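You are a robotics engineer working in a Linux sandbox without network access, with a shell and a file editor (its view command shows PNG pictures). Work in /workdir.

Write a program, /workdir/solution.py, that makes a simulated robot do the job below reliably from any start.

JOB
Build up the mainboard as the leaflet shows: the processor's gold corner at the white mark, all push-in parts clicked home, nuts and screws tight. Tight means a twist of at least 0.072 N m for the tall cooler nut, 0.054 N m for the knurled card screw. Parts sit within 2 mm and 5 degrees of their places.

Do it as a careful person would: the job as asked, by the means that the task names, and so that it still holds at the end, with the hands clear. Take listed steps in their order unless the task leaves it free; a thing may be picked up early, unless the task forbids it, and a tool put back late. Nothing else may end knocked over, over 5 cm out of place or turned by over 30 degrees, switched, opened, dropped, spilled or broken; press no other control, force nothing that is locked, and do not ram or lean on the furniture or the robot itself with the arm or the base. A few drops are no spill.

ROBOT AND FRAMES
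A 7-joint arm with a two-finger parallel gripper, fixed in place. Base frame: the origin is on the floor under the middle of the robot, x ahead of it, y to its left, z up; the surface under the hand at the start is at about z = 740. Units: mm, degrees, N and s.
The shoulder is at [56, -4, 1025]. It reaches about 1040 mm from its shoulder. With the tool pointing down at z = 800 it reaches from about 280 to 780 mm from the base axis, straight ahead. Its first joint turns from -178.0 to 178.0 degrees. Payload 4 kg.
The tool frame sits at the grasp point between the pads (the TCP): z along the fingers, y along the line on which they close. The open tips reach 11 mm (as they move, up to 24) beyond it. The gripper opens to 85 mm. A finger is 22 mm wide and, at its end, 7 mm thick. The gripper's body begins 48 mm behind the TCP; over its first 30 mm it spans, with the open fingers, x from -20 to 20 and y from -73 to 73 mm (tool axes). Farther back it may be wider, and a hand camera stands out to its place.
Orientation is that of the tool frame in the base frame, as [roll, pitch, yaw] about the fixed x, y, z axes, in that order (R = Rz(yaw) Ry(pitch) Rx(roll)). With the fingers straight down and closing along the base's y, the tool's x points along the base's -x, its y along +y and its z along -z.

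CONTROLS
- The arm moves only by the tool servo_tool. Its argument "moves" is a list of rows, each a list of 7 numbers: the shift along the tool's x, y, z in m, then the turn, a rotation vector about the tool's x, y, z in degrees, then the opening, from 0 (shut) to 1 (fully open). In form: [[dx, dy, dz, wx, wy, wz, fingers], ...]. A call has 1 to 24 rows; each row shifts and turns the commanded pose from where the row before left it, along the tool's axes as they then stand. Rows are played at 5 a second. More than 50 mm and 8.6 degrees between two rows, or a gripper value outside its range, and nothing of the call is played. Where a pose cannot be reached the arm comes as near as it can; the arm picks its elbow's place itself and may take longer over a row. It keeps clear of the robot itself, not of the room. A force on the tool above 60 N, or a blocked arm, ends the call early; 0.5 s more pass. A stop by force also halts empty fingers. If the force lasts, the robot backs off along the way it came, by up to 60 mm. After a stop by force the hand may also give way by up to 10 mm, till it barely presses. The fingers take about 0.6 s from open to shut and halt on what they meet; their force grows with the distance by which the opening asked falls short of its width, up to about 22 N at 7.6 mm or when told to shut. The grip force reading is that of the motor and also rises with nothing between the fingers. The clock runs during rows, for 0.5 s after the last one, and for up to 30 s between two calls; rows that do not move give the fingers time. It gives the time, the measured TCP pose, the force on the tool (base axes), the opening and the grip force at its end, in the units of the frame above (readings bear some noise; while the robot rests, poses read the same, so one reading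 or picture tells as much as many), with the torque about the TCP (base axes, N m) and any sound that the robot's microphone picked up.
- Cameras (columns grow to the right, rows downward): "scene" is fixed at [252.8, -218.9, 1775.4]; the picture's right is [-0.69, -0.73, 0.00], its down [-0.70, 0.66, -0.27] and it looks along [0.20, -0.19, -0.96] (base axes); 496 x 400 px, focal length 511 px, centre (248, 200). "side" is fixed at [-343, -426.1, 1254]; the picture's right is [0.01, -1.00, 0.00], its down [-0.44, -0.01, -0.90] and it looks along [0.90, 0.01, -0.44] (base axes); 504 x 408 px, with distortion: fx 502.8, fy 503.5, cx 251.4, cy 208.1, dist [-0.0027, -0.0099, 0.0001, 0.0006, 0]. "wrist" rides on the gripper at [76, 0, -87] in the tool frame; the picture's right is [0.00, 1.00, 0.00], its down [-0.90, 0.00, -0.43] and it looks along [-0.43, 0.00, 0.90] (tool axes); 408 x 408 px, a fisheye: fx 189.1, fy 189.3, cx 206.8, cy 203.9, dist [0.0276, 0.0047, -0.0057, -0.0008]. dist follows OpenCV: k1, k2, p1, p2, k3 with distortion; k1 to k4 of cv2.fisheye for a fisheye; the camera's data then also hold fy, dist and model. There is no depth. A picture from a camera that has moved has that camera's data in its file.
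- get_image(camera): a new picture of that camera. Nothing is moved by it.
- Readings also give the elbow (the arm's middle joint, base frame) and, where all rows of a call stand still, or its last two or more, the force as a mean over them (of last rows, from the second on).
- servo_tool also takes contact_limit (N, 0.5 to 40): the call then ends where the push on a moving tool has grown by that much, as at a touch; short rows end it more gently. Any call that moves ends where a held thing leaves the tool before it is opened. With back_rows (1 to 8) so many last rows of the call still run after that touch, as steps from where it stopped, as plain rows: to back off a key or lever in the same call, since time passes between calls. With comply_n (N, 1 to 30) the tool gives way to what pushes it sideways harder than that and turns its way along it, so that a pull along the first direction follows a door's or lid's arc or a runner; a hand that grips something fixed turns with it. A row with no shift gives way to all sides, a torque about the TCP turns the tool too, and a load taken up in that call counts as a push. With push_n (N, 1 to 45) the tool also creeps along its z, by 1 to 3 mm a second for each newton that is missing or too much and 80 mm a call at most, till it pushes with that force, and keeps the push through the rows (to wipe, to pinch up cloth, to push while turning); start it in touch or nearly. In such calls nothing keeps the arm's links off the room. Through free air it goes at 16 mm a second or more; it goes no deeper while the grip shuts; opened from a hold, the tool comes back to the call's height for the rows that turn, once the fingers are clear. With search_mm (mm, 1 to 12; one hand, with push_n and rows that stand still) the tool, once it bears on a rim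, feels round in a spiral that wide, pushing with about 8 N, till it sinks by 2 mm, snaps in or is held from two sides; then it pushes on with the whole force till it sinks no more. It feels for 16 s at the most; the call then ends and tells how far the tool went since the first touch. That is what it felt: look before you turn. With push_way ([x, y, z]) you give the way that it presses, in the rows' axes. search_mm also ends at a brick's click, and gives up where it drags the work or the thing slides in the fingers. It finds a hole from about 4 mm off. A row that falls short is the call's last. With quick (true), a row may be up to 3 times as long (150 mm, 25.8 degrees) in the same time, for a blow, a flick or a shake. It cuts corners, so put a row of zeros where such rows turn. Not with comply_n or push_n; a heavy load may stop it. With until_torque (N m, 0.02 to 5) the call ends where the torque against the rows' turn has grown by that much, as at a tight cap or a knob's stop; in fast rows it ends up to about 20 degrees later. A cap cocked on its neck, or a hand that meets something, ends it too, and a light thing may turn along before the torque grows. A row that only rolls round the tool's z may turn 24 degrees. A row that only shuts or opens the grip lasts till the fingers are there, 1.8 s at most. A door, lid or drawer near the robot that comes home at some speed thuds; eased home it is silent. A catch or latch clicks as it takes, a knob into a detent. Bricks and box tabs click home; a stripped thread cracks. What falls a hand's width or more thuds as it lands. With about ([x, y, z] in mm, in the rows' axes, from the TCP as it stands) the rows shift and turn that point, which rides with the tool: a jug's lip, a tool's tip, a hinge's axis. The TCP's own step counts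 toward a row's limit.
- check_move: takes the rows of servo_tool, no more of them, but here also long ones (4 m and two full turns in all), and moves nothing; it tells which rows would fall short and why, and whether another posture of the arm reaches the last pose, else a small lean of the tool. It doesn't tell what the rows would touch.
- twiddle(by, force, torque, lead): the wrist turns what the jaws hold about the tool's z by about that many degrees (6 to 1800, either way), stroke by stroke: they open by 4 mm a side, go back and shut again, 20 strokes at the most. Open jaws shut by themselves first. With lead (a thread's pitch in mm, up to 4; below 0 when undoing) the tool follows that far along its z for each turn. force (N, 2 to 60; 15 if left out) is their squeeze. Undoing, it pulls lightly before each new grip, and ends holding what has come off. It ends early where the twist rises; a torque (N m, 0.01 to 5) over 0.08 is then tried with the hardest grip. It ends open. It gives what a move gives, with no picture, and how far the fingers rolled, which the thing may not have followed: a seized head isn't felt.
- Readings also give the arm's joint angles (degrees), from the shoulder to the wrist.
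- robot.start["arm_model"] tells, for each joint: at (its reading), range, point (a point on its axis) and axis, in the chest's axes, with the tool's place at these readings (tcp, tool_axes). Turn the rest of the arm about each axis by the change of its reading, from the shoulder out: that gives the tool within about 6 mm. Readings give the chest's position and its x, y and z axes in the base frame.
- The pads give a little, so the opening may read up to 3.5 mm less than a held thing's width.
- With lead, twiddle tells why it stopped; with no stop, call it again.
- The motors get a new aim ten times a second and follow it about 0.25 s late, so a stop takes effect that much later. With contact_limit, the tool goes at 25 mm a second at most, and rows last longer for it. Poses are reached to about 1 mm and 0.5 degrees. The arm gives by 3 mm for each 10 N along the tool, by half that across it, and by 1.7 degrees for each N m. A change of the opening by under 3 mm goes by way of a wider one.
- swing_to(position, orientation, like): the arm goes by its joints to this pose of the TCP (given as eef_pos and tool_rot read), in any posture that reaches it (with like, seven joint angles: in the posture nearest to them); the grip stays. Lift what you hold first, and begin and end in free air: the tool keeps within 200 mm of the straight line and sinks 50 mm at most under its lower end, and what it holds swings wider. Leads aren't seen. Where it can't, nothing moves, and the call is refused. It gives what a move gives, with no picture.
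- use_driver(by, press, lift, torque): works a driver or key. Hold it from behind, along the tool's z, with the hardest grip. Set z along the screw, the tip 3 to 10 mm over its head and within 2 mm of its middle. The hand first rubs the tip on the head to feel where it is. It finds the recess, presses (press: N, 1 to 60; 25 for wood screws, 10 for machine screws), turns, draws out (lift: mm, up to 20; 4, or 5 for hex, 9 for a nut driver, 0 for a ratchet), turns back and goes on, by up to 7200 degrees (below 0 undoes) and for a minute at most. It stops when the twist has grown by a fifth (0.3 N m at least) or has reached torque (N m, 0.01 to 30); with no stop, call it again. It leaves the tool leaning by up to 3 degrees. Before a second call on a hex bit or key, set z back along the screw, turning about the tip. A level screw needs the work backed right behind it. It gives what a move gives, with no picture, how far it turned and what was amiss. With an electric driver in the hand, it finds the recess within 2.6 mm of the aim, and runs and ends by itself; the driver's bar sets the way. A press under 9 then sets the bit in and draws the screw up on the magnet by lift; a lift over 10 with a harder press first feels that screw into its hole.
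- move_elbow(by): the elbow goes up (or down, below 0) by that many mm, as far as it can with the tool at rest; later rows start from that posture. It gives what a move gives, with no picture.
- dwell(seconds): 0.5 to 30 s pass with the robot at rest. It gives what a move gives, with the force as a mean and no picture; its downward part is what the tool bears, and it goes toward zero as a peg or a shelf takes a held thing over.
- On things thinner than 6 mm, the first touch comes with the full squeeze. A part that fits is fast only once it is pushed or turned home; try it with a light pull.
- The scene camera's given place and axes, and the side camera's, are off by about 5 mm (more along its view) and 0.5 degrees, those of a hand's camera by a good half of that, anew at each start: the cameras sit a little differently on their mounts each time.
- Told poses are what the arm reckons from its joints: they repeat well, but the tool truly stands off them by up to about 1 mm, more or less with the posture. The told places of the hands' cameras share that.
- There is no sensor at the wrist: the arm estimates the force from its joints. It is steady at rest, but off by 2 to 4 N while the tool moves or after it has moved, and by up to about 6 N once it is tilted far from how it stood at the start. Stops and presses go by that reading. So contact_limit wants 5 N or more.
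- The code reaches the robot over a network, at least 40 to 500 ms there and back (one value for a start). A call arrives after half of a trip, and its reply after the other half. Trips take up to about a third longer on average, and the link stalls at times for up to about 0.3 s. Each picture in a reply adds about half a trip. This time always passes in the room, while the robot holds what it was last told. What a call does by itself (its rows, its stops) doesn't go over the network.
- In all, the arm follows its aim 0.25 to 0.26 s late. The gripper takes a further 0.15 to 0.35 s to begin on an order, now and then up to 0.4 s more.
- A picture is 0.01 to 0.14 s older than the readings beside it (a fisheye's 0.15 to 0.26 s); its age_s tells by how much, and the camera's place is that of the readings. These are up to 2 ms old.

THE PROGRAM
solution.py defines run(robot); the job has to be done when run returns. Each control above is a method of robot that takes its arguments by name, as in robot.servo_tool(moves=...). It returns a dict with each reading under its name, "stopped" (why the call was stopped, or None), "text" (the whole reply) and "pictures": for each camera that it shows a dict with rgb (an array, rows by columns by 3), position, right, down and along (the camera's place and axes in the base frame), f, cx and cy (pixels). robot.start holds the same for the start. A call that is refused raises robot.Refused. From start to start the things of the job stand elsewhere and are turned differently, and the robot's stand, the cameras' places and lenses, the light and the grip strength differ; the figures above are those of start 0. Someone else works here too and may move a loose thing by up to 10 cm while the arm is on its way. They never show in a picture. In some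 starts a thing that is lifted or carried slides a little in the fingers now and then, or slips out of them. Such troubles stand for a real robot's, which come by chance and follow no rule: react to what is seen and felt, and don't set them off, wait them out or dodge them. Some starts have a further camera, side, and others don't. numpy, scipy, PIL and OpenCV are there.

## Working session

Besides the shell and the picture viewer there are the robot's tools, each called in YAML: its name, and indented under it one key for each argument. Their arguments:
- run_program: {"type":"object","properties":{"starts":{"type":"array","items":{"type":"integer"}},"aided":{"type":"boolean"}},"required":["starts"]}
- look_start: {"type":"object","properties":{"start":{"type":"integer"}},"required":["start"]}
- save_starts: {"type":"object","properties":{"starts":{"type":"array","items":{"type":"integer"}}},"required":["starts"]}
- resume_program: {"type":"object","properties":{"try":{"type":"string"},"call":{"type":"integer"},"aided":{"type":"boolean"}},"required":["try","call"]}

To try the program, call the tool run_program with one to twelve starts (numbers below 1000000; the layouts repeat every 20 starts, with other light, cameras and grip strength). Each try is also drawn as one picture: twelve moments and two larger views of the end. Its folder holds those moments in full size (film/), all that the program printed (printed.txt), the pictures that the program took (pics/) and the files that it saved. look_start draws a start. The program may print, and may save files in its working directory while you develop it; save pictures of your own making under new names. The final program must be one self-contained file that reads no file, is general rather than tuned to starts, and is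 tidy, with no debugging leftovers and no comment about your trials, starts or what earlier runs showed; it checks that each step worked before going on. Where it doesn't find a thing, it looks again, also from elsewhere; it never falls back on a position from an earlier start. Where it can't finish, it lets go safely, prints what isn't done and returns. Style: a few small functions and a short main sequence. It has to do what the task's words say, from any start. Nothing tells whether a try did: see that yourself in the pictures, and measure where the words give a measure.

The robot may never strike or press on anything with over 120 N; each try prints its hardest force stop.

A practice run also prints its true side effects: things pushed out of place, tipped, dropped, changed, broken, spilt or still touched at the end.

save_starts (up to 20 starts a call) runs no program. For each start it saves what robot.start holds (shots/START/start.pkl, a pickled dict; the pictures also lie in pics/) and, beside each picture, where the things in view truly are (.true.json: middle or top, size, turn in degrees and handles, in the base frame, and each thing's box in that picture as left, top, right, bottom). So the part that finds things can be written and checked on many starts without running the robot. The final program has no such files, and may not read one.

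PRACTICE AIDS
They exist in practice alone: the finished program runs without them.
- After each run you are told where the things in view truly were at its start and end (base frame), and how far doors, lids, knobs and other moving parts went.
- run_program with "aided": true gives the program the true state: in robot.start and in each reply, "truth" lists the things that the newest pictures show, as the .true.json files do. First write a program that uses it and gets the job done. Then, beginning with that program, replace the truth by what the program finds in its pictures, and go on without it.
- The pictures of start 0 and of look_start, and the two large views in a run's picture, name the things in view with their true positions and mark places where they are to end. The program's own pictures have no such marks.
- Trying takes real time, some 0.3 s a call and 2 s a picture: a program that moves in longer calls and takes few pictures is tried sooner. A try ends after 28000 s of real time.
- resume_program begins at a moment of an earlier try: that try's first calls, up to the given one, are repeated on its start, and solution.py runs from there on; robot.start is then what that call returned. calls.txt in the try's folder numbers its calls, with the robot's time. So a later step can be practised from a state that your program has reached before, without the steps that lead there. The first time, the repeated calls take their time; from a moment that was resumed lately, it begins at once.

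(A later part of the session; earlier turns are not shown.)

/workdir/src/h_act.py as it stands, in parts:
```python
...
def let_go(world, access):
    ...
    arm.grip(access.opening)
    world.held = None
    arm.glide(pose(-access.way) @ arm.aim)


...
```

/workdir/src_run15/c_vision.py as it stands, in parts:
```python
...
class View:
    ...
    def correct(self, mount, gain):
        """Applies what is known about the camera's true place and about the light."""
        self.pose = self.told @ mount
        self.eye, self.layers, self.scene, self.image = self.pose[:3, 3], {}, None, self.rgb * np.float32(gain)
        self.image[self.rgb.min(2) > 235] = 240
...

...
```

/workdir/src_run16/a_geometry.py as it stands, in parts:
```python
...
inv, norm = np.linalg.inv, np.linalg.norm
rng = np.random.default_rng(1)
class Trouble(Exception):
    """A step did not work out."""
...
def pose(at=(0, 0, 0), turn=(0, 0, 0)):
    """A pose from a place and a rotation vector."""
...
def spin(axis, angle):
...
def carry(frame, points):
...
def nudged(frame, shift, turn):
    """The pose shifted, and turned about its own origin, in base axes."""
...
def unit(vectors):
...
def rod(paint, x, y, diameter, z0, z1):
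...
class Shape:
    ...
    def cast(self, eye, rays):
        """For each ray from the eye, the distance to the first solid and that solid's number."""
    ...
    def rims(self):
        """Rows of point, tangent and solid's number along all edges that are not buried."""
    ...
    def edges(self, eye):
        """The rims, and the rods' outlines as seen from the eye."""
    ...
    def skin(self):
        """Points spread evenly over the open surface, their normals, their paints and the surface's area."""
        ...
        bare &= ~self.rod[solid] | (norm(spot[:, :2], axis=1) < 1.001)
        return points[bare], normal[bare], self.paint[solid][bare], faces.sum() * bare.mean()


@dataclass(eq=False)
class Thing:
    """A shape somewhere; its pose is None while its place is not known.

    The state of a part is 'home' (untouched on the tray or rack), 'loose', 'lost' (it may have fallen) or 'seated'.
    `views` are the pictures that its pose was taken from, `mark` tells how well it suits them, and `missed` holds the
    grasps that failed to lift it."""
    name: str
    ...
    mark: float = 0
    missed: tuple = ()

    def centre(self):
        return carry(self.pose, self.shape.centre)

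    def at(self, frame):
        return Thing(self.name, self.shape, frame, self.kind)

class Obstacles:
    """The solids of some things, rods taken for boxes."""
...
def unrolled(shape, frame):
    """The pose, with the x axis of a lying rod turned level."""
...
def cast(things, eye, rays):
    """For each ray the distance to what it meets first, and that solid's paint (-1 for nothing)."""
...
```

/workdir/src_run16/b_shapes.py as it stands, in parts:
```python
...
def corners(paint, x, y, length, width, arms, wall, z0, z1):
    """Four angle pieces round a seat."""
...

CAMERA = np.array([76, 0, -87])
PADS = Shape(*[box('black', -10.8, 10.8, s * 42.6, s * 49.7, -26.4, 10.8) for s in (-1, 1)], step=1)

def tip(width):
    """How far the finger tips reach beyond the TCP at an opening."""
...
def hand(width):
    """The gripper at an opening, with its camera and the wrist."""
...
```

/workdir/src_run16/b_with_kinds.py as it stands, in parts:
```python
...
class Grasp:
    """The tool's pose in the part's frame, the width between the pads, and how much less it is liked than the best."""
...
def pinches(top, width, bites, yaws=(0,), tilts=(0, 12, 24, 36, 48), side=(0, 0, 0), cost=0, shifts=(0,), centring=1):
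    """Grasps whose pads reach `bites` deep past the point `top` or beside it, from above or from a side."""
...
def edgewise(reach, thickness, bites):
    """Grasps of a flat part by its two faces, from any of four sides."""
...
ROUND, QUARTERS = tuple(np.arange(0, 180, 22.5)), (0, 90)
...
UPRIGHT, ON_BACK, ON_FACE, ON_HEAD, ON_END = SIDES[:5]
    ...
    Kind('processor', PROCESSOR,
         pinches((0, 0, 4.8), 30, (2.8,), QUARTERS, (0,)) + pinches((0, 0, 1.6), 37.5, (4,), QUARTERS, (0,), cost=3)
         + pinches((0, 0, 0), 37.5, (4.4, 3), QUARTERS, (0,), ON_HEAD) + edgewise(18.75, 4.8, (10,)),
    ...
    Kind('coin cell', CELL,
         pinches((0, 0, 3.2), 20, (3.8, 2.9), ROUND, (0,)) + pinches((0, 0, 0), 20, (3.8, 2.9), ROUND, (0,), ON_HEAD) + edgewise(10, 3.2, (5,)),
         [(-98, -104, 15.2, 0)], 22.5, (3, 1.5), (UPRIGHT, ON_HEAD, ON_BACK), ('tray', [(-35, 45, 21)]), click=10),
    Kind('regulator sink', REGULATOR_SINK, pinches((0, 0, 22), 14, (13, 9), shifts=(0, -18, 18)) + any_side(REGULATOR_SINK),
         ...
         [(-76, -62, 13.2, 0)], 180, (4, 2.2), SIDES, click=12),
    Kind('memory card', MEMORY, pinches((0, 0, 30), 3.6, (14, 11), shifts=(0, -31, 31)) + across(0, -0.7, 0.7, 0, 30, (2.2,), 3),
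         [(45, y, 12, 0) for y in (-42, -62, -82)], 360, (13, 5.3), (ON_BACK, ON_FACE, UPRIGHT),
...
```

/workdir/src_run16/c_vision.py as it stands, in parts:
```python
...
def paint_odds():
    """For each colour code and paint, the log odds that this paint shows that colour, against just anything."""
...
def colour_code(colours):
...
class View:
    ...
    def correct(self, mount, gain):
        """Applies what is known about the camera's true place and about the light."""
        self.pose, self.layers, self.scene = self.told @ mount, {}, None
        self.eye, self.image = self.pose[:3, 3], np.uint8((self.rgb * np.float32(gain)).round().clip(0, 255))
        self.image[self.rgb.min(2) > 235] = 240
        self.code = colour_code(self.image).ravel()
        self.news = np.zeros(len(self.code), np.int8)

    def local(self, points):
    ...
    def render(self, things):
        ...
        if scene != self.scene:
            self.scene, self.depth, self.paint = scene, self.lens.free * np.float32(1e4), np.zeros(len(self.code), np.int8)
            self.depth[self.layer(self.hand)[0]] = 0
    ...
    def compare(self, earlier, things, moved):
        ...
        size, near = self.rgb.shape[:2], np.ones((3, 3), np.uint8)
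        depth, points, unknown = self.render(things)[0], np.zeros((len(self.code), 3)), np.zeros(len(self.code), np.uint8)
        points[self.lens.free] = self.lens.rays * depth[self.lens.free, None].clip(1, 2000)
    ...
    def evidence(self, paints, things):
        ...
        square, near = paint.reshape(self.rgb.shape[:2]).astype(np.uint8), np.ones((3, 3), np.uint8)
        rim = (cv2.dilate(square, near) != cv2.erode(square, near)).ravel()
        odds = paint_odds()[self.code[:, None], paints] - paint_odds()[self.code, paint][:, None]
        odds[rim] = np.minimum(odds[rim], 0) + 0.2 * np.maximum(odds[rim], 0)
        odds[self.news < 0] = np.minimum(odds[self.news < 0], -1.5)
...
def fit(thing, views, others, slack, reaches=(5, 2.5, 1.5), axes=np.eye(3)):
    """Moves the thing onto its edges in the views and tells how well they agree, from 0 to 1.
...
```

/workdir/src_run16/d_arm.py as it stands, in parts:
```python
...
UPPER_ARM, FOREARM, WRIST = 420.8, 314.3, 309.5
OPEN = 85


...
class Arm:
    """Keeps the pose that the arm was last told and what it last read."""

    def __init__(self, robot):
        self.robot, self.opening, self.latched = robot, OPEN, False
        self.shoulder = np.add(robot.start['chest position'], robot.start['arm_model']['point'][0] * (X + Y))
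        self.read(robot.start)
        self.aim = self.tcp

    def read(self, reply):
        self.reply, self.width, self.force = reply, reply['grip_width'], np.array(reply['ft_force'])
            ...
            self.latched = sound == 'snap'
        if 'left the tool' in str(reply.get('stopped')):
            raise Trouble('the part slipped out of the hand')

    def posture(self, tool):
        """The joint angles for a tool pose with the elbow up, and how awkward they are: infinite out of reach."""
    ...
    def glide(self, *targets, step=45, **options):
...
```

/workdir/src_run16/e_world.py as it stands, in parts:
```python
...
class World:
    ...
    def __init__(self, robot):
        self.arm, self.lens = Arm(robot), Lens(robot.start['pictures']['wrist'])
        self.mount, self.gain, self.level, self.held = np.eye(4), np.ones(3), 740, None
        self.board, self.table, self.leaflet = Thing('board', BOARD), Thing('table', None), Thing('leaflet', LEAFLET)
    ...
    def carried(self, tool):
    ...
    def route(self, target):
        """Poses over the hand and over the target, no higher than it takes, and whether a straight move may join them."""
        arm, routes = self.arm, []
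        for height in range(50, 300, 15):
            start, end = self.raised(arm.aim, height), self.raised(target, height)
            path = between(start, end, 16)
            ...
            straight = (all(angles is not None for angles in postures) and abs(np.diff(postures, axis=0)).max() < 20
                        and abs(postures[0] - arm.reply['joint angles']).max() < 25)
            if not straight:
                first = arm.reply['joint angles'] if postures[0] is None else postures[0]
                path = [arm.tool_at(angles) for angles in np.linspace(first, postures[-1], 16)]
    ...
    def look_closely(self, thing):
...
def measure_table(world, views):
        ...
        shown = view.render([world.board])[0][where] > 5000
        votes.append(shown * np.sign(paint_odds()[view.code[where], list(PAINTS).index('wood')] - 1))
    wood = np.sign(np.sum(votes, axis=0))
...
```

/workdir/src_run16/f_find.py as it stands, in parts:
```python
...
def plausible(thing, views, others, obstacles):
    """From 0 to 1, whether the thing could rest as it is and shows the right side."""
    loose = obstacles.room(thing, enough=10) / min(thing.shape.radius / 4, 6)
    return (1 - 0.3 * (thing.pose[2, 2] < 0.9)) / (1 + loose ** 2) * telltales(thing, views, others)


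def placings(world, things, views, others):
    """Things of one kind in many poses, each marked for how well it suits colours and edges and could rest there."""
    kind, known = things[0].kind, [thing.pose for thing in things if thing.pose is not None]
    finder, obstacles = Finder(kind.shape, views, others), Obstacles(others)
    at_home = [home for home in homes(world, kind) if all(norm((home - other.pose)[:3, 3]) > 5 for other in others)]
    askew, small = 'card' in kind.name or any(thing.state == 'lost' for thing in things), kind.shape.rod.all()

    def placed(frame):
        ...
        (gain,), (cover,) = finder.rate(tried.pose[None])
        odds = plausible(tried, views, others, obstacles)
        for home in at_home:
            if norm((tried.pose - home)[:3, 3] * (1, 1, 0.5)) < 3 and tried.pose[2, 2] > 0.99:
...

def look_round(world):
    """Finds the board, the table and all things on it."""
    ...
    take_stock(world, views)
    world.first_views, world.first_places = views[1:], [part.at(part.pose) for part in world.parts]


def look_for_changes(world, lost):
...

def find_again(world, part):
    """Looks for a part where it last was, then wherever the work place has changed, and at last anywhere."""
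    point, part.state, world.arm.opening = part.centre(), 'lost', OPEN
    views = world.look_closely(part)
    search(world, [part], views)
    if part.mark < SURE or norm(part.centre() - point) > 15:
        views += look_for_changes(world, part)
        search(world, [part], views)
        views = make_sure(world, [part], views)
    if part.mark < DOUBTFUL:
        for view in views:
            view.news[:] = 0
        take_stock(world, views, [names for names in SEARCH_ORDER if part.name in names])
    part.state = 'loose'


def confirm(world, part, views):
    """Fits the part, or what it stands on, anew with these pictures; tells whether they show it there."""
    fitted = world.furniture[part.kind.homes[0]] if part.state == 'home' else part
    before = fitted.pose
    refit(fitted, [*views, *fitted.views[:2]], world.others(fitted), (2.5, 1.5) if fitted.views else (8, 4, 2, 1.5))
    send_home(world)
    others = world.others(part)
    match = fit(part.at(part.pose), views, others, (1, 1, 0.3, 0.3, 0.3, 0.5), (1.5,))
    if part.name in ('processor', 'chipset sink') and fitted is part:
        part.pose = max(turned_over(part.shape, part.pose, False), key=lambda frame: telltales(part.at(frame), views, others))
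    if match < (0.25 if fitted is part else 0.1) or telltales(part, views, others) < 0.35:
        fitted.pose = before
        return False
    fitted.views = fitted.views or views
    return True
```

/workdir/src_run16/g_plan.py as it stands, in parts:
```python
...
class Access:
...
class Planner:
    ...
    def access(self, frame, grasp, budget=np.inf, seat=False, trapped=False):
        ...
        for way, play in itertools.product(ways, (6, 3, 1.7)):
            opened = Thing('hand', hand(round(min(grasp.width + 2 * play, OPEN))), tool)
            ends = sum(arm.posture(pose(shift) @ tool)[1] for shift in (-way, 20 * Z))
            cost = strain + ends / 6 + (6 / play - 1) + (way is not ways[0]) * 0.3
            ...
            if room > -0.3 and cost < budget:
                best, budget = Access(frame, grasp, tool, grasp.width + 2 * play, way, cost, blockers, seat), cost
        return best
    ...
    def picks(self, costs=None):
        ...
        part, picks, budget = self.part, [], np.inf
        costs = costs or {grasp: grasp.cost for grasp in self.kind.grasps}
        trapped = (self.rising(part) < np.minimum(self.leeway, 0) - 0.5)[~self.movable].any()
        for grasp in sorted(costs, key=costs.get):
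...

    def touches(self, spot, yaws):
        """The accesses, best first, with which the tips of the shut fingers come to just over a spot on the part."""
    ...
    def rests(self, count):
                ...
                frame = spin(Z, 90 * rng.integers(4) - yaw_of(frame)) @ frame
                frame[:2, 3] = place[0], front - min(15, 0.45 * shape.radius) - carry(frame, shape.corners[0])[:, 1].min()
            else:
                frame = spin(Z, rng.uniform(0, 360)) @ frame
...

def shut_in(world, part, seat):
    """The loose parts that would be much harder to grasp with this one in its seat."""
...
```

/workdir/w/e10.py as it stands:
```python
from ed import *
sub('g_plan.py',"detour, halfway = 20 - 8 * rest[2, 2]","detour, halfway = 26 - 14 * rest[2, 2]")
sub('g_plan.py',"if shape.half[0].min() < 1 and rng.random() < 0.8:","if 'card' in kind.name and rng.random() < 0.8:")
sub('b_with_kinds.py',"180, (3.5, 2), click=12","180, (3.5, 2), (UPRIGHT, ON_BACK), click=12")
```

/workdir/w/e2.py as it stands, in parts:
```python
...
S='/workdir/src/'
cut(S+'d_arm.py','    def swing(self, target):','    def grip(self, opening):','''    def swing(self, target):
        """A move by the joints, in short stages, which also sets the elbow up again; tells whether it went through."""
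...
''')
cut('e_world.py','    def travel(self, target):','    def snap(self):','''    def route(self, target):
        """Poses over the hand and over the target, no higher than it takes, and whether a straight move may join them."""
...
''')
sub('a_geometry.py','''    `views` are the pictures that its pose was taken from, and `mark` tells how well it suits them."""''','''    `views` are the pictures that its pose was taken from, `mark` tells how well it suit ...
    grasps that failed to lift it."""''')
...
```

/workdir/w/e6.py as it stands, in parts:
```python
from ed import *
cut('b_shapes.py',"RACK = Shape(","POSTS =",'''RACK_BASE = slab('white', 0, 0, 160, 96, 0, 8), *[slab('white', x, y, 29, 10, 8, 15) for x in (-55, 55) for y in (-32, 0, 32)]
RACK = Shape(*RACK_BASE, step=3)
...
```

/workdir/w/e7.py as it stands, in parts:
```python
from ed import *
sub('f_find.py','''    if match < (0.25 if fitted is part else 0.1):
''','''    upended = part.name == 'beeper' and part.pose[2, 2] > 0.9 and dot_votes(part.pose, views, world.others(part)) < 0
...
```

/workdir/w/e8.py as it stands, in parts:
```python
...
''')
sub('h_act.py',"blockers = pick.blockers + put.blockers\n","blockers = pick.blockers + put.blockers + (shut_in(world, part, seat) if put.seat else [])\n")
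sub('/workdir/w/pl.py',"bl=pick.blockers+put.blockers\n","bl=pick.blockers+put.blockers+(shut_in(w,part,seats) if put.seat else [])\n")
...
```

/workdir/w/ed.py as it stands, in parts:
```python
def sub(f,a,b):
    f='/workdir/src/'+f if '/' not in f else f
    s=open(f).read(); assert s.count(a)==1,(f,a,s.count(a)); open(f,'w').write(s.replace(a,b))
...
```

View /workdir/w/t.png

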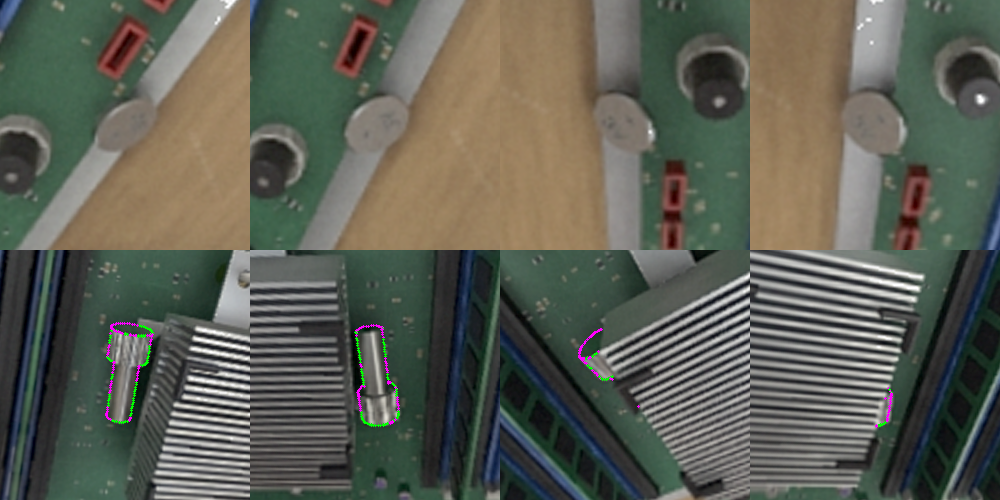

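```bash
cd /workdir/w; cat > e1.py <<'E'
from ed import *
import re
# ---- arm
sub('d_arm.py','"""Keeps the pose that the arm was last told and what it last read."""','"""Keeps the pose that the arm was last told, what it last read, and the held part with its pose in the hand."""')
sub('d_arm.py','self.robot, self.opening, self.latched = robot, OPEN, False','self.robot, self.opening, self.latched, self.held = robot, OPEN, False, None')
sub('d_arm.py',"""        if 'left the tool' in str(reply.get('stopped')):
            raise Trouble('the part slipped out of the hand')
""","""        self.emptied = 'left the tool' in str(reply.get('stopped'))
        if self.emptied and self.held:
            raise Trouble(f'the {self.held[0].name} slipped out of the hand')
""")
sub('d_arm.py',"""            self.aim = self.tcp
        return arrived
""","""            self.aim = self.tcp
        return self.glide(*targets, step=step, **options) if self.emptied else arrived
""")
for f in ('e_world.py','h_act.py'):
    p='/workdir/src/'+f; s=open(p).read()
    s=s.replace('self.mount, self.gain, self.level, self.held = np.eye(4), np.ones(3), 740, None','self.mount, self.gain, self.level = np.eye(4), np.ones(3), 740')
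    s=s.replace('self.held','self.arm.held').replace('world.held','arm.held'); open(p,'w').write(s)
sub('e_world.py','step=25 if self.arm.held else 45','step=25 if arm.held else 45')
sub('e_world.py',"""        load = [self.arm.held[0].at(tool @ self.arm.held[1])] if self.arm.held else []
        return [self.arm.hand().at(tool), *load]
""","""        held = self.arm.held
        return [self.arm.hand().at(tool)] + ([held[0].at(tool @ held[1])] if held else [])
""")
sub('e_world.py',"""        arm, routes = self.arm, []
""","""        arm, routes = self.arm, []
        now, usual = np.array(arm.reply['joint angles']), arm.posture(arm.aim)[0]
""")
sub('e_world.py',"abs(postures[0] - arm.reply['joint angles']).max() < 25","abs(postures[0] - now).max() < 25")
sub('e_world.py',"first = arm.reply['joint angles'] if postures[0] is None else postures[0]","first = now if postures[0] is None or usual is None else now + postures[0] - usual")
# ---- things
sub('a_geometry.py',"""    `views` are the pictures that its pose was taken from, `mark` tells how well it suits them, and `missed` holds the
    grasps that failed to lift it.\"\"\"""","""    `views` are the pictures that its pose was taken from, and `mark` tells how well it suits them. Since it was last
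    lifted, the grasps in `missed` have failed, and it was thought to be at the places in `sought`.\"\"\"""")
sub('a_geometry.py',"    missed: tuple = ()\n","    missed: tuple = ()\n    sought: tuple = ()\n")
sub('a_geometry.py',"""        return points[bare], normal[bare], self.paint[solid][bare], faces.sum() * bare.mean()
""","""        return points[bare], normal[bare], self.paint[solid][bare], faces.sum() * bare.mean()

    @cached_property
    def cloud(self):
        return np.vstack([self.skin()[0][:1200], self.rims()[:, :3]])
""")
sub('a_geometry.py',"""    def at(self, frame):""","""    def tries(self, point):
        return sum(norm(place - point) < 15 for place in self.sought)

    def at(self, frame):""")
# ---- grasps
sub('b_with_kinds.py','''@dataclass
class Kind:''','''def contact(shape, tips):
    """How pads whose ends are at this pose meet a shape: the width, its middle, the lesser overlap, and the contacts' offset."""
    points = carry(inv(tips), shape.cloud)
    points = points[(abs(points[:, 0]) < 11) & (points[:, 2] < 0) & (points[:, 2] > -37)]
    if len(points) < 2:
        return 0, 0, 0, 0
    low, high = points[:, 1].min(), points[:, 1].max()
    sides = points[points[:, 1] < low + 0.4], points[points[:, 1] > high - 0.4]
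    overlap = min(np.minimum(-side[:, 2], 12 - abs(side[:, 0])).max() for side in sides)
    offset = np.maximum(sides[0].min(0) - sides[1].max(0), sides[1].min(0) - sides[0].max(0)).clip(0)
    return high - low, (low + high) / 2, overlap, norm(offset[::2])


def improvised(shape, down, count):
    """Random grasps between two opposite sides of a shape, from about the direction `down`."""
    for solid in rng.choice(len(shape.rod), count, p=unit(np.sqrt(shape.half.prod(1))) ** 2):
        axis = np.eye(3)[rng.integers(3)]
        spot = rng.uniform(-1.5, 1.5, 3).clip(-1, 1) * (1 - axis)
        if shape.rod[solid] and not axis[2]:
            axis, spot = carry(spin(Z, rng.uniform(0, 360)), X), spot * Z
        askew, tilt = rng.normal(0, 8, 3) * rng.integers(2), rng.normal(0, 25) * rng.integers(2)
        axis, tips = carry(pose(turn=askew), axis * rng.choice((-1, 1))), pose(shape.middle[solid] + spot * shape.half[solid])
        if abs(axis @ down) > 0.85:
            continue
        side = unit(np.cross(axis, down))
        tips[:3, :3] = np.c_[side, axis, np.cross(side, axis)]
        tips = tips @ spin(Y, tilt) @ pose((rng.uniform(-9, 9), 0, rng.exponential(4)))
        width, middle, overlap, offset = contact(shape, tips)
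        if overlap > 2.2 and offset < 0.3 * width and width < OPEN - 6:
            lever = norm(np.cross(shape.centre - tips[:3, 3], down))
            cost = 20 / overlap + 15 * offset / width + lever / 12 + abs(tilt) / 25 + norm(askew) / 8
            yield Grasp(tips @ pose((0, middle, -tip(width))), width, cost)


@dataclass
class Kind:''')
sub('d_arm.py','OPEN = 85\n','')
sub('b_shapes.py','CAMERA = np.array([76, 0, -87])\n','CAMERA, OPEN = np.array([76, 0, -87]), 85\n')
sub('b_with_kinds.py','pinches((0, 0, 4.8), 30, (2.8,), QUARTERS, (0,))','pinches((0, 0, 4.8), 30.5, (2.6,), QUARTERS, (0,))')
sub('b_with_kinds.py','''pinches((0, 0, 3.2), 20, (3.8, 2.9), ROUND, (0,)) + pinches((0, 0, 0), 20, (3.8, 2.9), ROUND, (0,), ON_HEAD) + edgewise(10, 3.2, (5,)),
         [(-98, -104, 15.2, 0)], 22.5, (3, 1.5), (UPRIGHT, ON_HEAD, ON_BACK),''','''pinches((0, 0, 3.2), 20, (3.8, 2.9), ROUND, (0,)) + pinches((0, 0, 0), 20, (3.8, 2.9), ROUND, (0,), ON_HEAD) + edgewise(10, 3.2, (5,)),
         [(-98, -104, 15.2, 0)], 22.5, (3, 1.5), (UPRIGHT, ON_HEAD, ON_BACK),''')
sub('b_with_kinds.py','3.6, (14, 11), shifts=(0, -31, 31))','3.6, (14, 11, 8), shifts=(0, -31, 31))')
# ---- planner
sub('g_plan.py',"""            opened = Thing('hand', hand(round(min(grasp.width + 2 * play, OPEN))), tool)
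""","""            opening = min(grasp.width + 2 * play, OPEN)
            opened = Thing('hand', hand(round(opening)), tool)
""")
sub('g_plan.py','Access(frame, grasp, tool, grasp.width + 2 * play, way,','Access(frame, grasp, tool, opening, way,')
sub('g_plan.py',"""                frame[:2, 3] = place[0], front - min(15, 0.45 * shape.radius) - carry(frame, shape.corners[0])[:, 1].min()
""","""                edges = carry(frame, shape.corners[0])[:, 1]
                frame[:2, 3] = place[0], front - min(15, np.ptp(edges) / 3) - edges.min()
""")
sub('g_plan.py',"""    def touches(self, spot, yaws):""","""    def makeshift(self):
        \"\"\"The best access with an improvised grasp, if there is any.\"\"\"
        picks = self.picks({grasp: grasp.cost for grasp in improvised(self.part.shape, -self.part.pose[2, :3], 12000)})
        return picks[0] if picks else None

    def touches(self, spot, yaws):""")
sub('g_plan.py',"        costs = costs or {grasp: grasp.cost for grasp in self.kind.grasps}\n","        costs = {grasp: grasp.cost for grasp in self.kind.grasps} if costs is None else costs\n")
sub('g_plan.py',"""def shut_in(world, part, seat):""",'''def clearing(world):
    """A tool pose that has the held part, as it hangs, just over the freest place in the middle of the table."""
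    arm, (part, in_hand) = world.arm, world.arm.held
    obstacles, (left, front) = Obstacles(world.others(part, world.table)), world.table.shape.low[0, :2]

    def cost(tool):
        room = min(obstacles.room(thing, enough=90) for thing in world.carried(tool))
        return arm.posture(tool)[1] + max(norm(tool[:2, 3]) - 600, 0) / 30 + 100 / max(room, 0.1)

    spots = carry(world.table.pose, rng.uniform((left + 60, front + 60, 0), (450, 150, 0), (400, 3)))
    tools = [nudged(arm.tcp, (spot - carry(arm.tcp @ in_hand, part.shape.centre)) * (X + Y), rng.normal(0, 60) * Z) for spot in spots]
    lowest = min(carry(thing.pose, thing.shape.hull)[:, 2].min() for thing in world.carried(arm.tcp))
    return min((pose((world.level + 15 - lowest) * Z) @ tool for tool in tools), key=cost)


def shut_in(world, part, seat):''')
# ---- finding
sub('f_find.py',"""    loose = obstacles.room(thing, enough=10) / min(thing.shape.radius / 4, 6)
    return (1 - 0.3 * (thing.pose[2, 2] < 0.9)) / (1 + loose ** 2) * telltales(thing, views, others)
""","""    loose = obstacles.room(thing, enough=10) / min(thing.shape.radius / 4, 6)
    twin = any(other.kind is thing.kind and norm(other.centre() - thing.centre()) < 6 for other in others)
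    return (1 - 0.3 * (thing.pose[2, 2] < 0.9)) / (1 + loose ** 2) * telltales(thing, views, others) * (1 - 0.99 * twin)


def likely(part, point):
    \"\"\"From 0 to 1: a lost part is seldom far from where it was lost, or where it has been sought in vain.\"\"\"
    if part.state != 'lost' or not part.sought:
        return 1
    return 0.6 ** max(part.tries(point) - 2, 0) / (1 + (norm((part.sought[0] - point)[:2]) / 250) ** 2)
""")
sub('f_find.py',"        odds = plausible(tried, views, others, obstacles)\n","        odds = plausible(tried, views, others, obstacles) * likely(things[0], tried.centre())\n")
cut('f_find.py','def find_again(world, part):',None,'''def find_again(world, part):
    """Looks for a part where it last was, then wherever the work place has changed, and at last anywhere."""
    point, part.state, world.arm.opening = part.centre(), 'lost', OPEN
    enough = np.clip(0.5 * part.mark, DOUBTFUL / 2, SURE) if part.views and part.tries(point) < 2 else SURE
    part.sought += (point,)
    views = world.look_closely(part)
    search(world, [part], views)
    if part.mark < enough or norm(part.centre() - point) > 20:
        views += look_for_changes(world, part)
        search(world, [part], views)
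        views = make_sure(world, [part], views)
        if part.mark < DOUBTFUL / 2:
            for view in views:
                view.news[:] = 0
            take_stock(world, views, [names for names in SEARCH_ORDER if part.name in names])
    part.state = 'loose'
    tidy_up(views)


def bed_down(world, part):
    """Lets a part sink and tip a little from where it was seen, till it rests on what is under it."""
    part.pose, centre, slack = unrolled(part.shape, part.pose), part.centre(), 4 if part.shape.radius < 30 else 1.2
    size, eye = int(part.shape.radius + 2), centre + 3000 * Z
    rays = unit(np.c_[np.mgrid[-size:size + 1, -size:size + 1].reshape(2, -1).T, np.full((2 * size + 1) ** 2, -3000)])
    ground = np.float32(3000 + cast(world.others(part), eye, rays)[0] * rays[:, 2]).reshape(2 * size + 1, -1)
    ground = cv2.erode(ground, np.ones((3, 3), np.uint8))
    seen, best = carry(part.pose, part.shape.cloud) - centre, np.zeros(3)
    for scatter in np.geomspace(8, 0.2, 6) * (slack > 2):
        turns = best + np.r_[[0 * Z], rng.normal(0, scatter, (60, 3)) * (X + Y)]
        points = seen @ Rotation.from_rotvec(-turns, degrees=True).as_matrix()
        rises = ground[tuple(np.int32(points[..., :2] + size + 0.5).T)].T - points[..., 2]
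        rises = np.where(rises < slack + 2, rises, world.level - centre[2] - points[..., 2]).max(1)
        pick = (rises + 0.01 * norm(turns, axis=1) + 99 * (norm(points - seen, axis=2).max(1) > slack)).argmin()
        best, rise = turns[pick], rises[pick]
    if rise > -slack:
        part.pose = pose(centre + rise * Z, best) @ pose(-centre) @ part.pose


def confirm(world, part, views):
    """Fits the part, or what it stands on, anew with these pictures; tells whether they show it there."""
    fitted = world.furniture[part.kind.homes[0]] if part.state == 'home' else part
    before, every = fitted.pose, [*views, *fitted.views]
    refit(fitted, every[:len(views) + 2], world.others(fitted), (2.5, 1.5) if fitted.views else (8, 4, 2, 1.5))
    send_home(world)
    others = world.others(part)
    match = fit(part.at(part.pose), views, others, (1, 1, 0.3, 0.3, 0.3, 0.5), (1.5,))
    if part.name in ('processor', 'chipset sink') and fitted is part:
        part.pose = max(turned_over(part.shape, part.pose, False), key=lambda frame: telltales(part.at(frame), every, others))
    if match < (0.17 if fitted is part else 0.1) or telltales(part, every, others) < 0.35:
        fitted.pose = before
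        return False
    fitted.views = fitted.views or views
    return True
''')
sub('f_find.py','''def look_round(world):''','''def tidy_up(views):
    for view in views:
        view.forget()


def look_round(world):''')
sub('f_find.py',"""    world.first_views, world.first_places = views[1:], [part.at(part.pose) for part in world.parts]
""","""    world.first_views, world.first_places = views[1:], [part.at(part.pose) for part in world.parts]
    tidy_up(views + [view for part in world.parts for view in part.views])
""")
sub('c_vision.py',"""        self.pose, self.layers, self.scene = self.told @ mount, {}, None
""","""        self.pose = self.told @ mount
""")
sub('c_vision.py',"""        self.code = colour_code(self.image).ravel()
        self.news = np.zeros(len(self.code), np.int8)
""","""        self.news = np.zeros(len(self.lens.free), np.int8)
        self.forget()

    def forget(self):
        self.layers, self.scene, self.depth, self.paint = {}, None, None, None
""")
sub('c_vision.py',"self.lens.free * np.float32(1e4), np.zeros(len(self.code), np.int8)","self.lens.free * np.float16(1e4), 0 * self.news")
sub('c_vision.py',"np.zeros((len(self.code), 3)), np.zeros(len(self.code), np.uint8)","np.zeros((len(self.news), 3)), np.uint8(0 * self.news)")
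sub('c_vision.py',"""        rim = (cv2.dilate(square, near) != cv2.erode(square, near)).ravel()
        odds = paint_odds()[self.code[:, None], paints] - paint_odds()[self.code, paint][:, None]
""","""        rim, code = (cv2.dilate(square, near) != cv2.erode(square, near)).ravel(), colour_code(self.image).ravel()
        odds = paint_odds()[code[:, None], paints] - paint_odds()[code, paint][:, None]
""")
sub('e_world.py',"paint_odds()[view.code[where], list","paint_odds()[colour_code(view.image).ravel()[where], list")
E
python3 e1.py; grep -n "\.code\|self.depth\b" ../src/*.py | cut -c1-170; grep -n "graphics" ../runs/016_start117/log.txt | head -12 | cut -c1-190
```

```text
../src/a_geometry.py:141:        return rows[self.depth(rows[:, :3]).max(1) < 0.01]
../src/a_geometry.py:165:        bare = self.depth(points + 0.02 * normal).max(1) < 0
../src/c_vision.py:78:        self.layers, self.scene, self.depth, self.paint = {}, None, None, None
../src/c_vision.py:105:            self.scene, self.depth, self.paint = scene, self.lens.free * np.float16(1e4), 0 * self.news
../src/c_vision.py:106:            self.depth[self.layer(self.hand)[0]] = 0
../src/c_vision.py:108:                first = distance < self.depth[where]
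../src/c_vision.py:109:                self.depth[where[first]], self.paint[where[first]] = distance[first], paints[first]
../src/c_vision.py:110:        return self.depth, self.paint
144:PLAN processor [301.2 -30.3  23.3] up [0.0, 0.0, 1.0] -> seat cost 0.0+0.8+14.9 w30.0 z [-0.0, 0.0, -1.0] out 0 ['graphics card'] cpu 0
145:PLAN graphics card [57.6 44.7 36. ] up [0.22, -0.97, -0.03] -> [ 440.2 -211.7    7.7] cost 1.0+0.3+0.4 w64.5 z [0.4, 0.37, -0.84] out 0 [] cpu 3
149:confirm graphics card True q0.43 moved [-0.2 -0.3  0.2] [-0.3  0.9 -0.2]
163:held graphics card slide 1.1 q0.39 [-0.3  0.2  0.8] [-0.3 -0.   0.4]
178:confirm graphics card True q0.39 moved [ 0.2  0.4 -0.5] [ 0.2 -0.8  0.2]
726:PLAN regulator sink [426.3 -88.3   7.1] up [-0.0, 1.0, -0.01] -> seat cost 4.0+13.4+0.3 w70.0 z [-0.52, 0.49, -0.7] out 0 ['graphics card'] cpu 1
727:PLAN graphics card [ 440.  -211.2    8.4] up [0.03, -1.0, -0.01] -> [ 439.5 -211.7    7.7] cost 0.0+0.3+0.3 w64.5 z [-0.03, 0.01, -1.0] out 0 [] cpu 1
731:confirm graphics card True q0.44 moved [ 0.   0.  -0.8] [ 0.1 -0.1 -0.1]
742:held graphics card slide 0.5 q0.43 [ 0.3  0.2 -0.1] [ 0.1 -0.1 -0.1]
757:confirm graphics card True q0.43 moved [-0.2 -0.1 -0.7] [-0.  -0.2 -0. ]
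758:PLAN regulator sink [426.3 -88.3   7.1] up [-0.0, 1.0, -0.01] -> seat cost 4.0+13.4+0.3 w70.0 z [-0.52, 0.49, -0.7] out 0 ['graphics card'] cpu 1
759:PLAN graphics card [ 439.4 -211.2    8.4] up [0.03, -1.0, -0.01] -> [ 438.1 -211.7    7.7] cost 0.0+0.3+0.3 w64.5 z [-0.03, 0.01, -1.0] out 0 [] cpu 2
```

```bash
cd /workdir; wc -l src/*.py; cat src/h_act.py
```

```text
   250 src/a_geometry.py
   132 src/b_shapes.py
   179 src/b_with_kinds.py
   326 src/c_vision.py
   146 src/d_arm.py
   189 src/e_world.py
   291 src/f_find.py
   263 src/g_plan.py
   283 src/h_act.py
  2059 total
# ---------------------------------------------------------------- moving the parts

def bed_down(world, part):
    """Sets a part that lies on the table exactly onto it."""
    frame = unrolled(part.shape, part.pose)
    height = carry(frame, part.shape.hull)[:, 2].min() - world.level
    part.pose = pose(-height * Z * (height < 1.2)) @ frame


def let_go(world, access):
    arm = world.arm
    arm.grip(access.opening)
    arm.held = None
    arm.glide(pose(-access.way) @ arm.aim)


def feel_height(world, tool, bite):
    """The tool pose of a shallow grasp, made exact by a touch on the part's top with the shut fingers."""
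    arm, touch = world.arm, tool @ pose(-bite * Z)
    opening, arm.opening = arm.opening, 0
    arm.glide(touch @ pose(-12 * Z))
    arm.glide(touch @ pose(-3 * Z))
    arm.correct()
    met = not arm.glide(touch @ pose(6 * Z), step=1.5, contact_limit=5)
    deeper = (inv(touch) @ arm.tcp)[2, 3] - 0.3
    arm.glide(touch @ pose(-12 * Z))
    arm.grip(opening)
    return tool @ pose(deeper * Z) if met and abs(deeper) < 3 else tool


def close_on(world, part, pick, tool):
    """Brings the open fingers to the tool pose and shuts them on the part; a shallow grasp is made gently."""
    arm, width = world.arm, pick.grasp.width
    bite = tip(0) - carry(inv(pick.grasp.tool), part.shape.hull)[:, 2].min()
    tool = feel_height(world, tool, bite) if bite < 5.5 else tool @ pose(0.5 * min(len(part.missed), 2) * Z)
    part.missed += (pick.grasp,)
    arm.glide(pose(-pick.way) @ tool)
    arm.correct()
    if arm.glide(tool, contact_limit=9):
        arm.correct()
    if norm((arm.tcp - tool)[:3, 3]) < 3:
        arm.grip(width - 4 if bite < 5.5 else 0)
    if abs(arm.width - width) > 3 or arm.empty():
        let_go(world, pick)
        raise Trouble(f'the hand missed the {part.name}')
    off = inv(arm.tcp) @ part.pose @ pick.grasp.tool
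    arm.held, part.state = (part, pose(off[:3, 3] * (X + Z), turn_of(off) * Y) @ inv(pick.grasp.tool)), 'loose'


def lift(world, part):
    """Lifts what the hand holds, rocking it gently where it is caught."""
    arm, top = world.arm, world.arm.aim[2, 3] + 25
    for attempt in range(12):
        if arm.glide(pose((top - arm.aim[2, 3]) * Z) @ arm.aim, contact_limit=15):
            return
        side = carry(spin(Z, 90 * attempt), X)
        arm.glide(nudged(arm.aim, 4 * side, 6 * np.cross(Z, side)), contact_limit=15)
    raise Trouble(f'the {part.name} is caught')


def pick_up(world, part, pick, wary):
    """Grasps and lifts the part; declines if a last look shows that it lies otherwise than planned."""
    arm = world.arm
    arm.opening = pick.opening
    world.travel(arm.within_reach(pose(30 * Z - pick.way) @ pick.tool))
    if not confirm(world, part, [world.snap()]) and wary:
        raise Trouble(f'the {part.name} is not where it was')
    if gap_between(part.shape, part.pose, pick.frame) > 3:
        return False
    change = part.pose @ inv(pick.frame)
    close_on(world, part, pick, change @ pick.tool)
    for tool in pick.out:
        arm.glide(change @ tool, contact_limit=20)
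    lift(world, part)
    part.missed = ()
    return True


def look_at_held(world, view):
    """Measures how the part sits in the fingers; tells how far it has slid there."""
    (part, in_hand), tcp = arm.held, world.arm.tcp
    if world.arm.empty():
        raise Trouble(f'the {part.name} is no longer in the hand')
    part.pose, tries = tcp @ in_hand, []
    pivot = 0.5 if np.ptp(carry(in_hand, part.shape.hull)[:, 2]) < 7 else 8
    for attempt in range(12):
        slip = rng.normal(size=(2, 3)) * ((4, 0, 4), (0, pivot, 0)) * (attempt > 1)
        slack = (1.5, 0.3, 4, 0.5, pivot, 0.5) if attempt else (0.6, 0.3, 0.45, 0.5, pivot / 5, 0.5)
        seen = part.at(tcp @ pose(*slip) @ in_hand)
        match = fit(seen, [view], world.others(part), slack, (8, 4, 2, 1.5), tcp[:3, :3])
        slide = gap_between(part.shape, seen.pose, part.pose)
        tries.append((match - slide / 200, slide, seen.pose))
        if match > 0.2 and slide < 2:
            break
    match, slide, frame = max(tries, key=lambda tried: tried[0])
    if match < 0.19:
        return 0
    part.pose, arm.held = frame, (part, inv(tcp) @ frame)
    return slide


def choose_anew(world, seat):
    """Where the held part can go next, as it now sits in the fingers."""
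    part, in_hand = arm.held
    return Planner(world, part, seat, world.parts).destination([(0, Grasp(inv(in_hand), world.arm.width, 0))])


def bring_over(world, put, seat):
    """Carries the part to just over where it goes, choosing anew if it has slid; gives the access as it is now seen."""
    arm, part = world.arm, arm.held[0]
    for remaining in (3, 2, 1, 0):
        height = part.kind.depths[0] if put.seat else 4
        world.travel(arm.within_reach(pose((height + 20) * Z) @ put.frame @ inv(arm.held[1])))
        view = world.snap()
        if look_at_held(world, view) < 2.5 or not remaining:
            break
        put = choose_anew(world, seat)
    anchor = world.board if put.seat else world.furniture['tray']
    seen = anchor.at(anchor.pose)
    if norm(anchor.centre() - part.centre()) < anchor.shape.radius:
        fit(seen, [view], world.others(anchor), (1, 1, 0.3, 0.05, 0.05, 0.3), (2.5, 1.5))
    put.tool = seen.pose @ inv(anchor.pose) @ put.frame @ inv(arm.held[1])
    arm.glide(pose((height + 3) * Z) @ put.tool, contact_limit=8)
    arm.correct()
    return put


def set_down(world, part, put):
    arm = world.arm
    arm.glide(pose(0.3 * Z) @ put.tool, contact_limit=6)
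    part.pose, part.views = arm.tcp @ arm.held[1], ()
    let_go(world, put)
    if not confirm(world, part, world.look_closely(part)):
        raise Trouble(f'the {part.name} did not stay where it was put')


def insert(world, part, put):
    """Feels the held part into its seat and pushes it home; tells whether it went in, and lifts it out again if not."""
    arm, kind = world.arm, part.kind

    def entered():
        off = (arm.tcp - put.tool)[:3, 3]
        return arm.latched or off[2] < kind.depths[1] and norm(off[:2]) < (2.5 if kind.twist else 8)

    arm.latched, idle = False, arm.force
    arm.glide(pose(-6 * Z) @ put.tool, contact_limit=6)
    if not arm.latched and (kind.click or kind.twist or not entered()):
        arm.push(kind.click or 8, search_mm=4)
    if kind.click and entered() and not arm.latched:
        arm.push(kind.click)
    inside = entered()
    arm.ease(idle)
    if not inside:
        arm.glide(pose(20 * Z) @ arm.aim, contact_limit=15)
    return inside


def touch_down(world, tool):
    """Lowers the shut fingers from just over a tool pose till they touch something."""
    world.arm.opening = 0
    world.travel(pose(10 * Z) @ tool)
    world.arm.correct()
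    world.arm.glide(pose(-7 * Z) @ tool, contact_limit=6)


def press(world, part):
    """Presses a part home with the tips of the shut fingers."""
    arm, top = world.arm, part.pose @ pose((part.kind.middle, 0, part.shape.high[:2, 2].max()))
    for touch in Planner(world, part, fixed=world.parts).touches(top, (90, 60, 120))[:1]:
        touch_down(world, touch.tool)
        for force in (15, 28, 42):
            if not arm.latched:
                arm.push(force)
        arm.glide(pose(20 * Z) @ arm.aim)


def drag(world, part):
    """Draws a part that can't be grasped to a freer spot, with the shut fingers on its top."""
    arm, (touch, path) = world.arm, Planner(world, part, fixed=world.parts).way_out()
    touch_down(world, touch.tool)
    start = arm.aim
    arm.glide(*[pose(shift) @ start for shift in path], step=4, push_n=6, push_way=(-Z @ start[:3, :3]).tolist())
    arm.settle()
    part.pose, part.views = pose((arm.tcp - start)[:3, 3] * (X + Y)) @ part.pose, ()
    arm.glide(pose(20 * Z) @ arm.aim)


def tighten(world, part):
    """Turns a nut or screw till the twist rises well past what is asked for; tells whether it did."""
    arm = world.arm
    for _ in range(3):
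        arm.read(arm.robot.twiddle(by=1300, force=15, torque=1.7 * part.kind.twist, lead=0.5))
        arm.aim = arm.tcp
        if arm.reply['stopped']:
            return 'twist' in arm.reply['stopped']
    return False


def sits(world, part):
    """Whether close pictures show the part in its seat."""
    views, seen, board = world.look_closely(part), part.at(part.pose), world.board.at(world.board.pose)
    fit(board, views, world.others(world.board), (1, 1, 1, 0.1, 0.1, 0.2), (2.5, 1.5))
    match = fit(seen, views, world.others(part), (3, 3, 3, 3, 3, 4))
    off = inv(part.pose) @ world.board.pose @ inv(board.pose) @ seen.pose
    return match > 0.25 and abs(off[:3, 3]).max() < 1.8 and norm(turn_of(off)) < 4.5 and telltales(seen, views, world.others(part)) > 0.35


def fasten(world, part, put, seat):
    """Makes a part fast that has entered its seat, and checks that it is."""
    arm, kind = world.arm, part.kind
    part.pose, part.views = seat, ()
    tight = kind.twist and tighten(world, part)
    let_go(world, put)
    if kind.click and not arm.latched:
        press(world, part)
    if not (arm.latched if kind.click else tight if kind.twist else sits(world, part)):
        raise Trouble(f'the {part.name} did not go home')
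    part.state = 'seated'


def deliver(world, part, put, seat):
    """Takes the held part into its seat, or to a rest if that was chosen or the part will not enter."""
    for remaining in (2, 1, 0, 0):
        put = bring_over(world, put, seat)
        if not put.seat:
            return set_down(world, part, put)
        if insert(world, part, put):
            return fasten(world, part, put, seat)
        if not remaining:
            put, seat = choose_anew(world, None), None


def free_hand(world):
    """Lowers whatever the hand still holds till it touches, opens and rises."""
    arm = world.arm
    arm.settle()
    if arm.held:
        (part, in_hand), arm.held = arm.held, None
        if not arm.empty():
            arm.glide(pose((world.level - carry(arm.tcp @ in_hand, part.shape.hull)[:, 2].min()) * Z) @ arm.aim, contact_limit=6)
        part.pose, part.views = arm.tcp @ in_hand, ()
        arm.grip(arm.width + 12)
    arm.glide(world.raised(arm.aim, 150))


def move(world, part, seat, waiting=()):
    """Moves the part into its seat, by way of rests where needed; with no seat, just out of the way of the waiting ones."""
    mishaps, wary = 0, True
    for _ in range(20):
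        blockers = []
        try:
            bed_down(world, part)
            pick, put = Planner(world, part, seat, waiting).plan()
            if not pick:
                drag(world, part)
                raise Trouble(f'the {part.name} had to be drawn clear')
            blockers = pick.blockers + put.blockers + (shut_in(world, part, seat) if put.seat else [])
            if not blockers and pick_up(world, part, pick, wary):
                deliver(world, part, put, seat)
                if seat is None or part.state == 'seated':
                    return
                wary = True
        except Trouble as trouble:
            mishaps, wary = mishaps + 1, False
            if mishaps > 7:
                raise
            print(f'{trouble}; looking again')
            free_hand(world)
            find_again(world, part)
        if blockers:
            move(world, blockers[0], None, (*waiting, part))
    raise Trouble(f'the {part.name} could not be brought to its place')


def run(robot):
    world = World(robot)
    try:
        look_round(world)
        for part, (x, y, z, yaw) in zip(world.parts, [seat for kind in PARTS for seat in kind.seats]):
            move(world, part, world.board.pose @ pose((x, y, z), yaw * Z))
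    except (Trouble, robot.Refused) as trouble:
        print(f'Stopped: {trouble}. Not done:', ', '.join(part.name for part in world.parts if part.state != 'seated'))
    free_hand(world)
```

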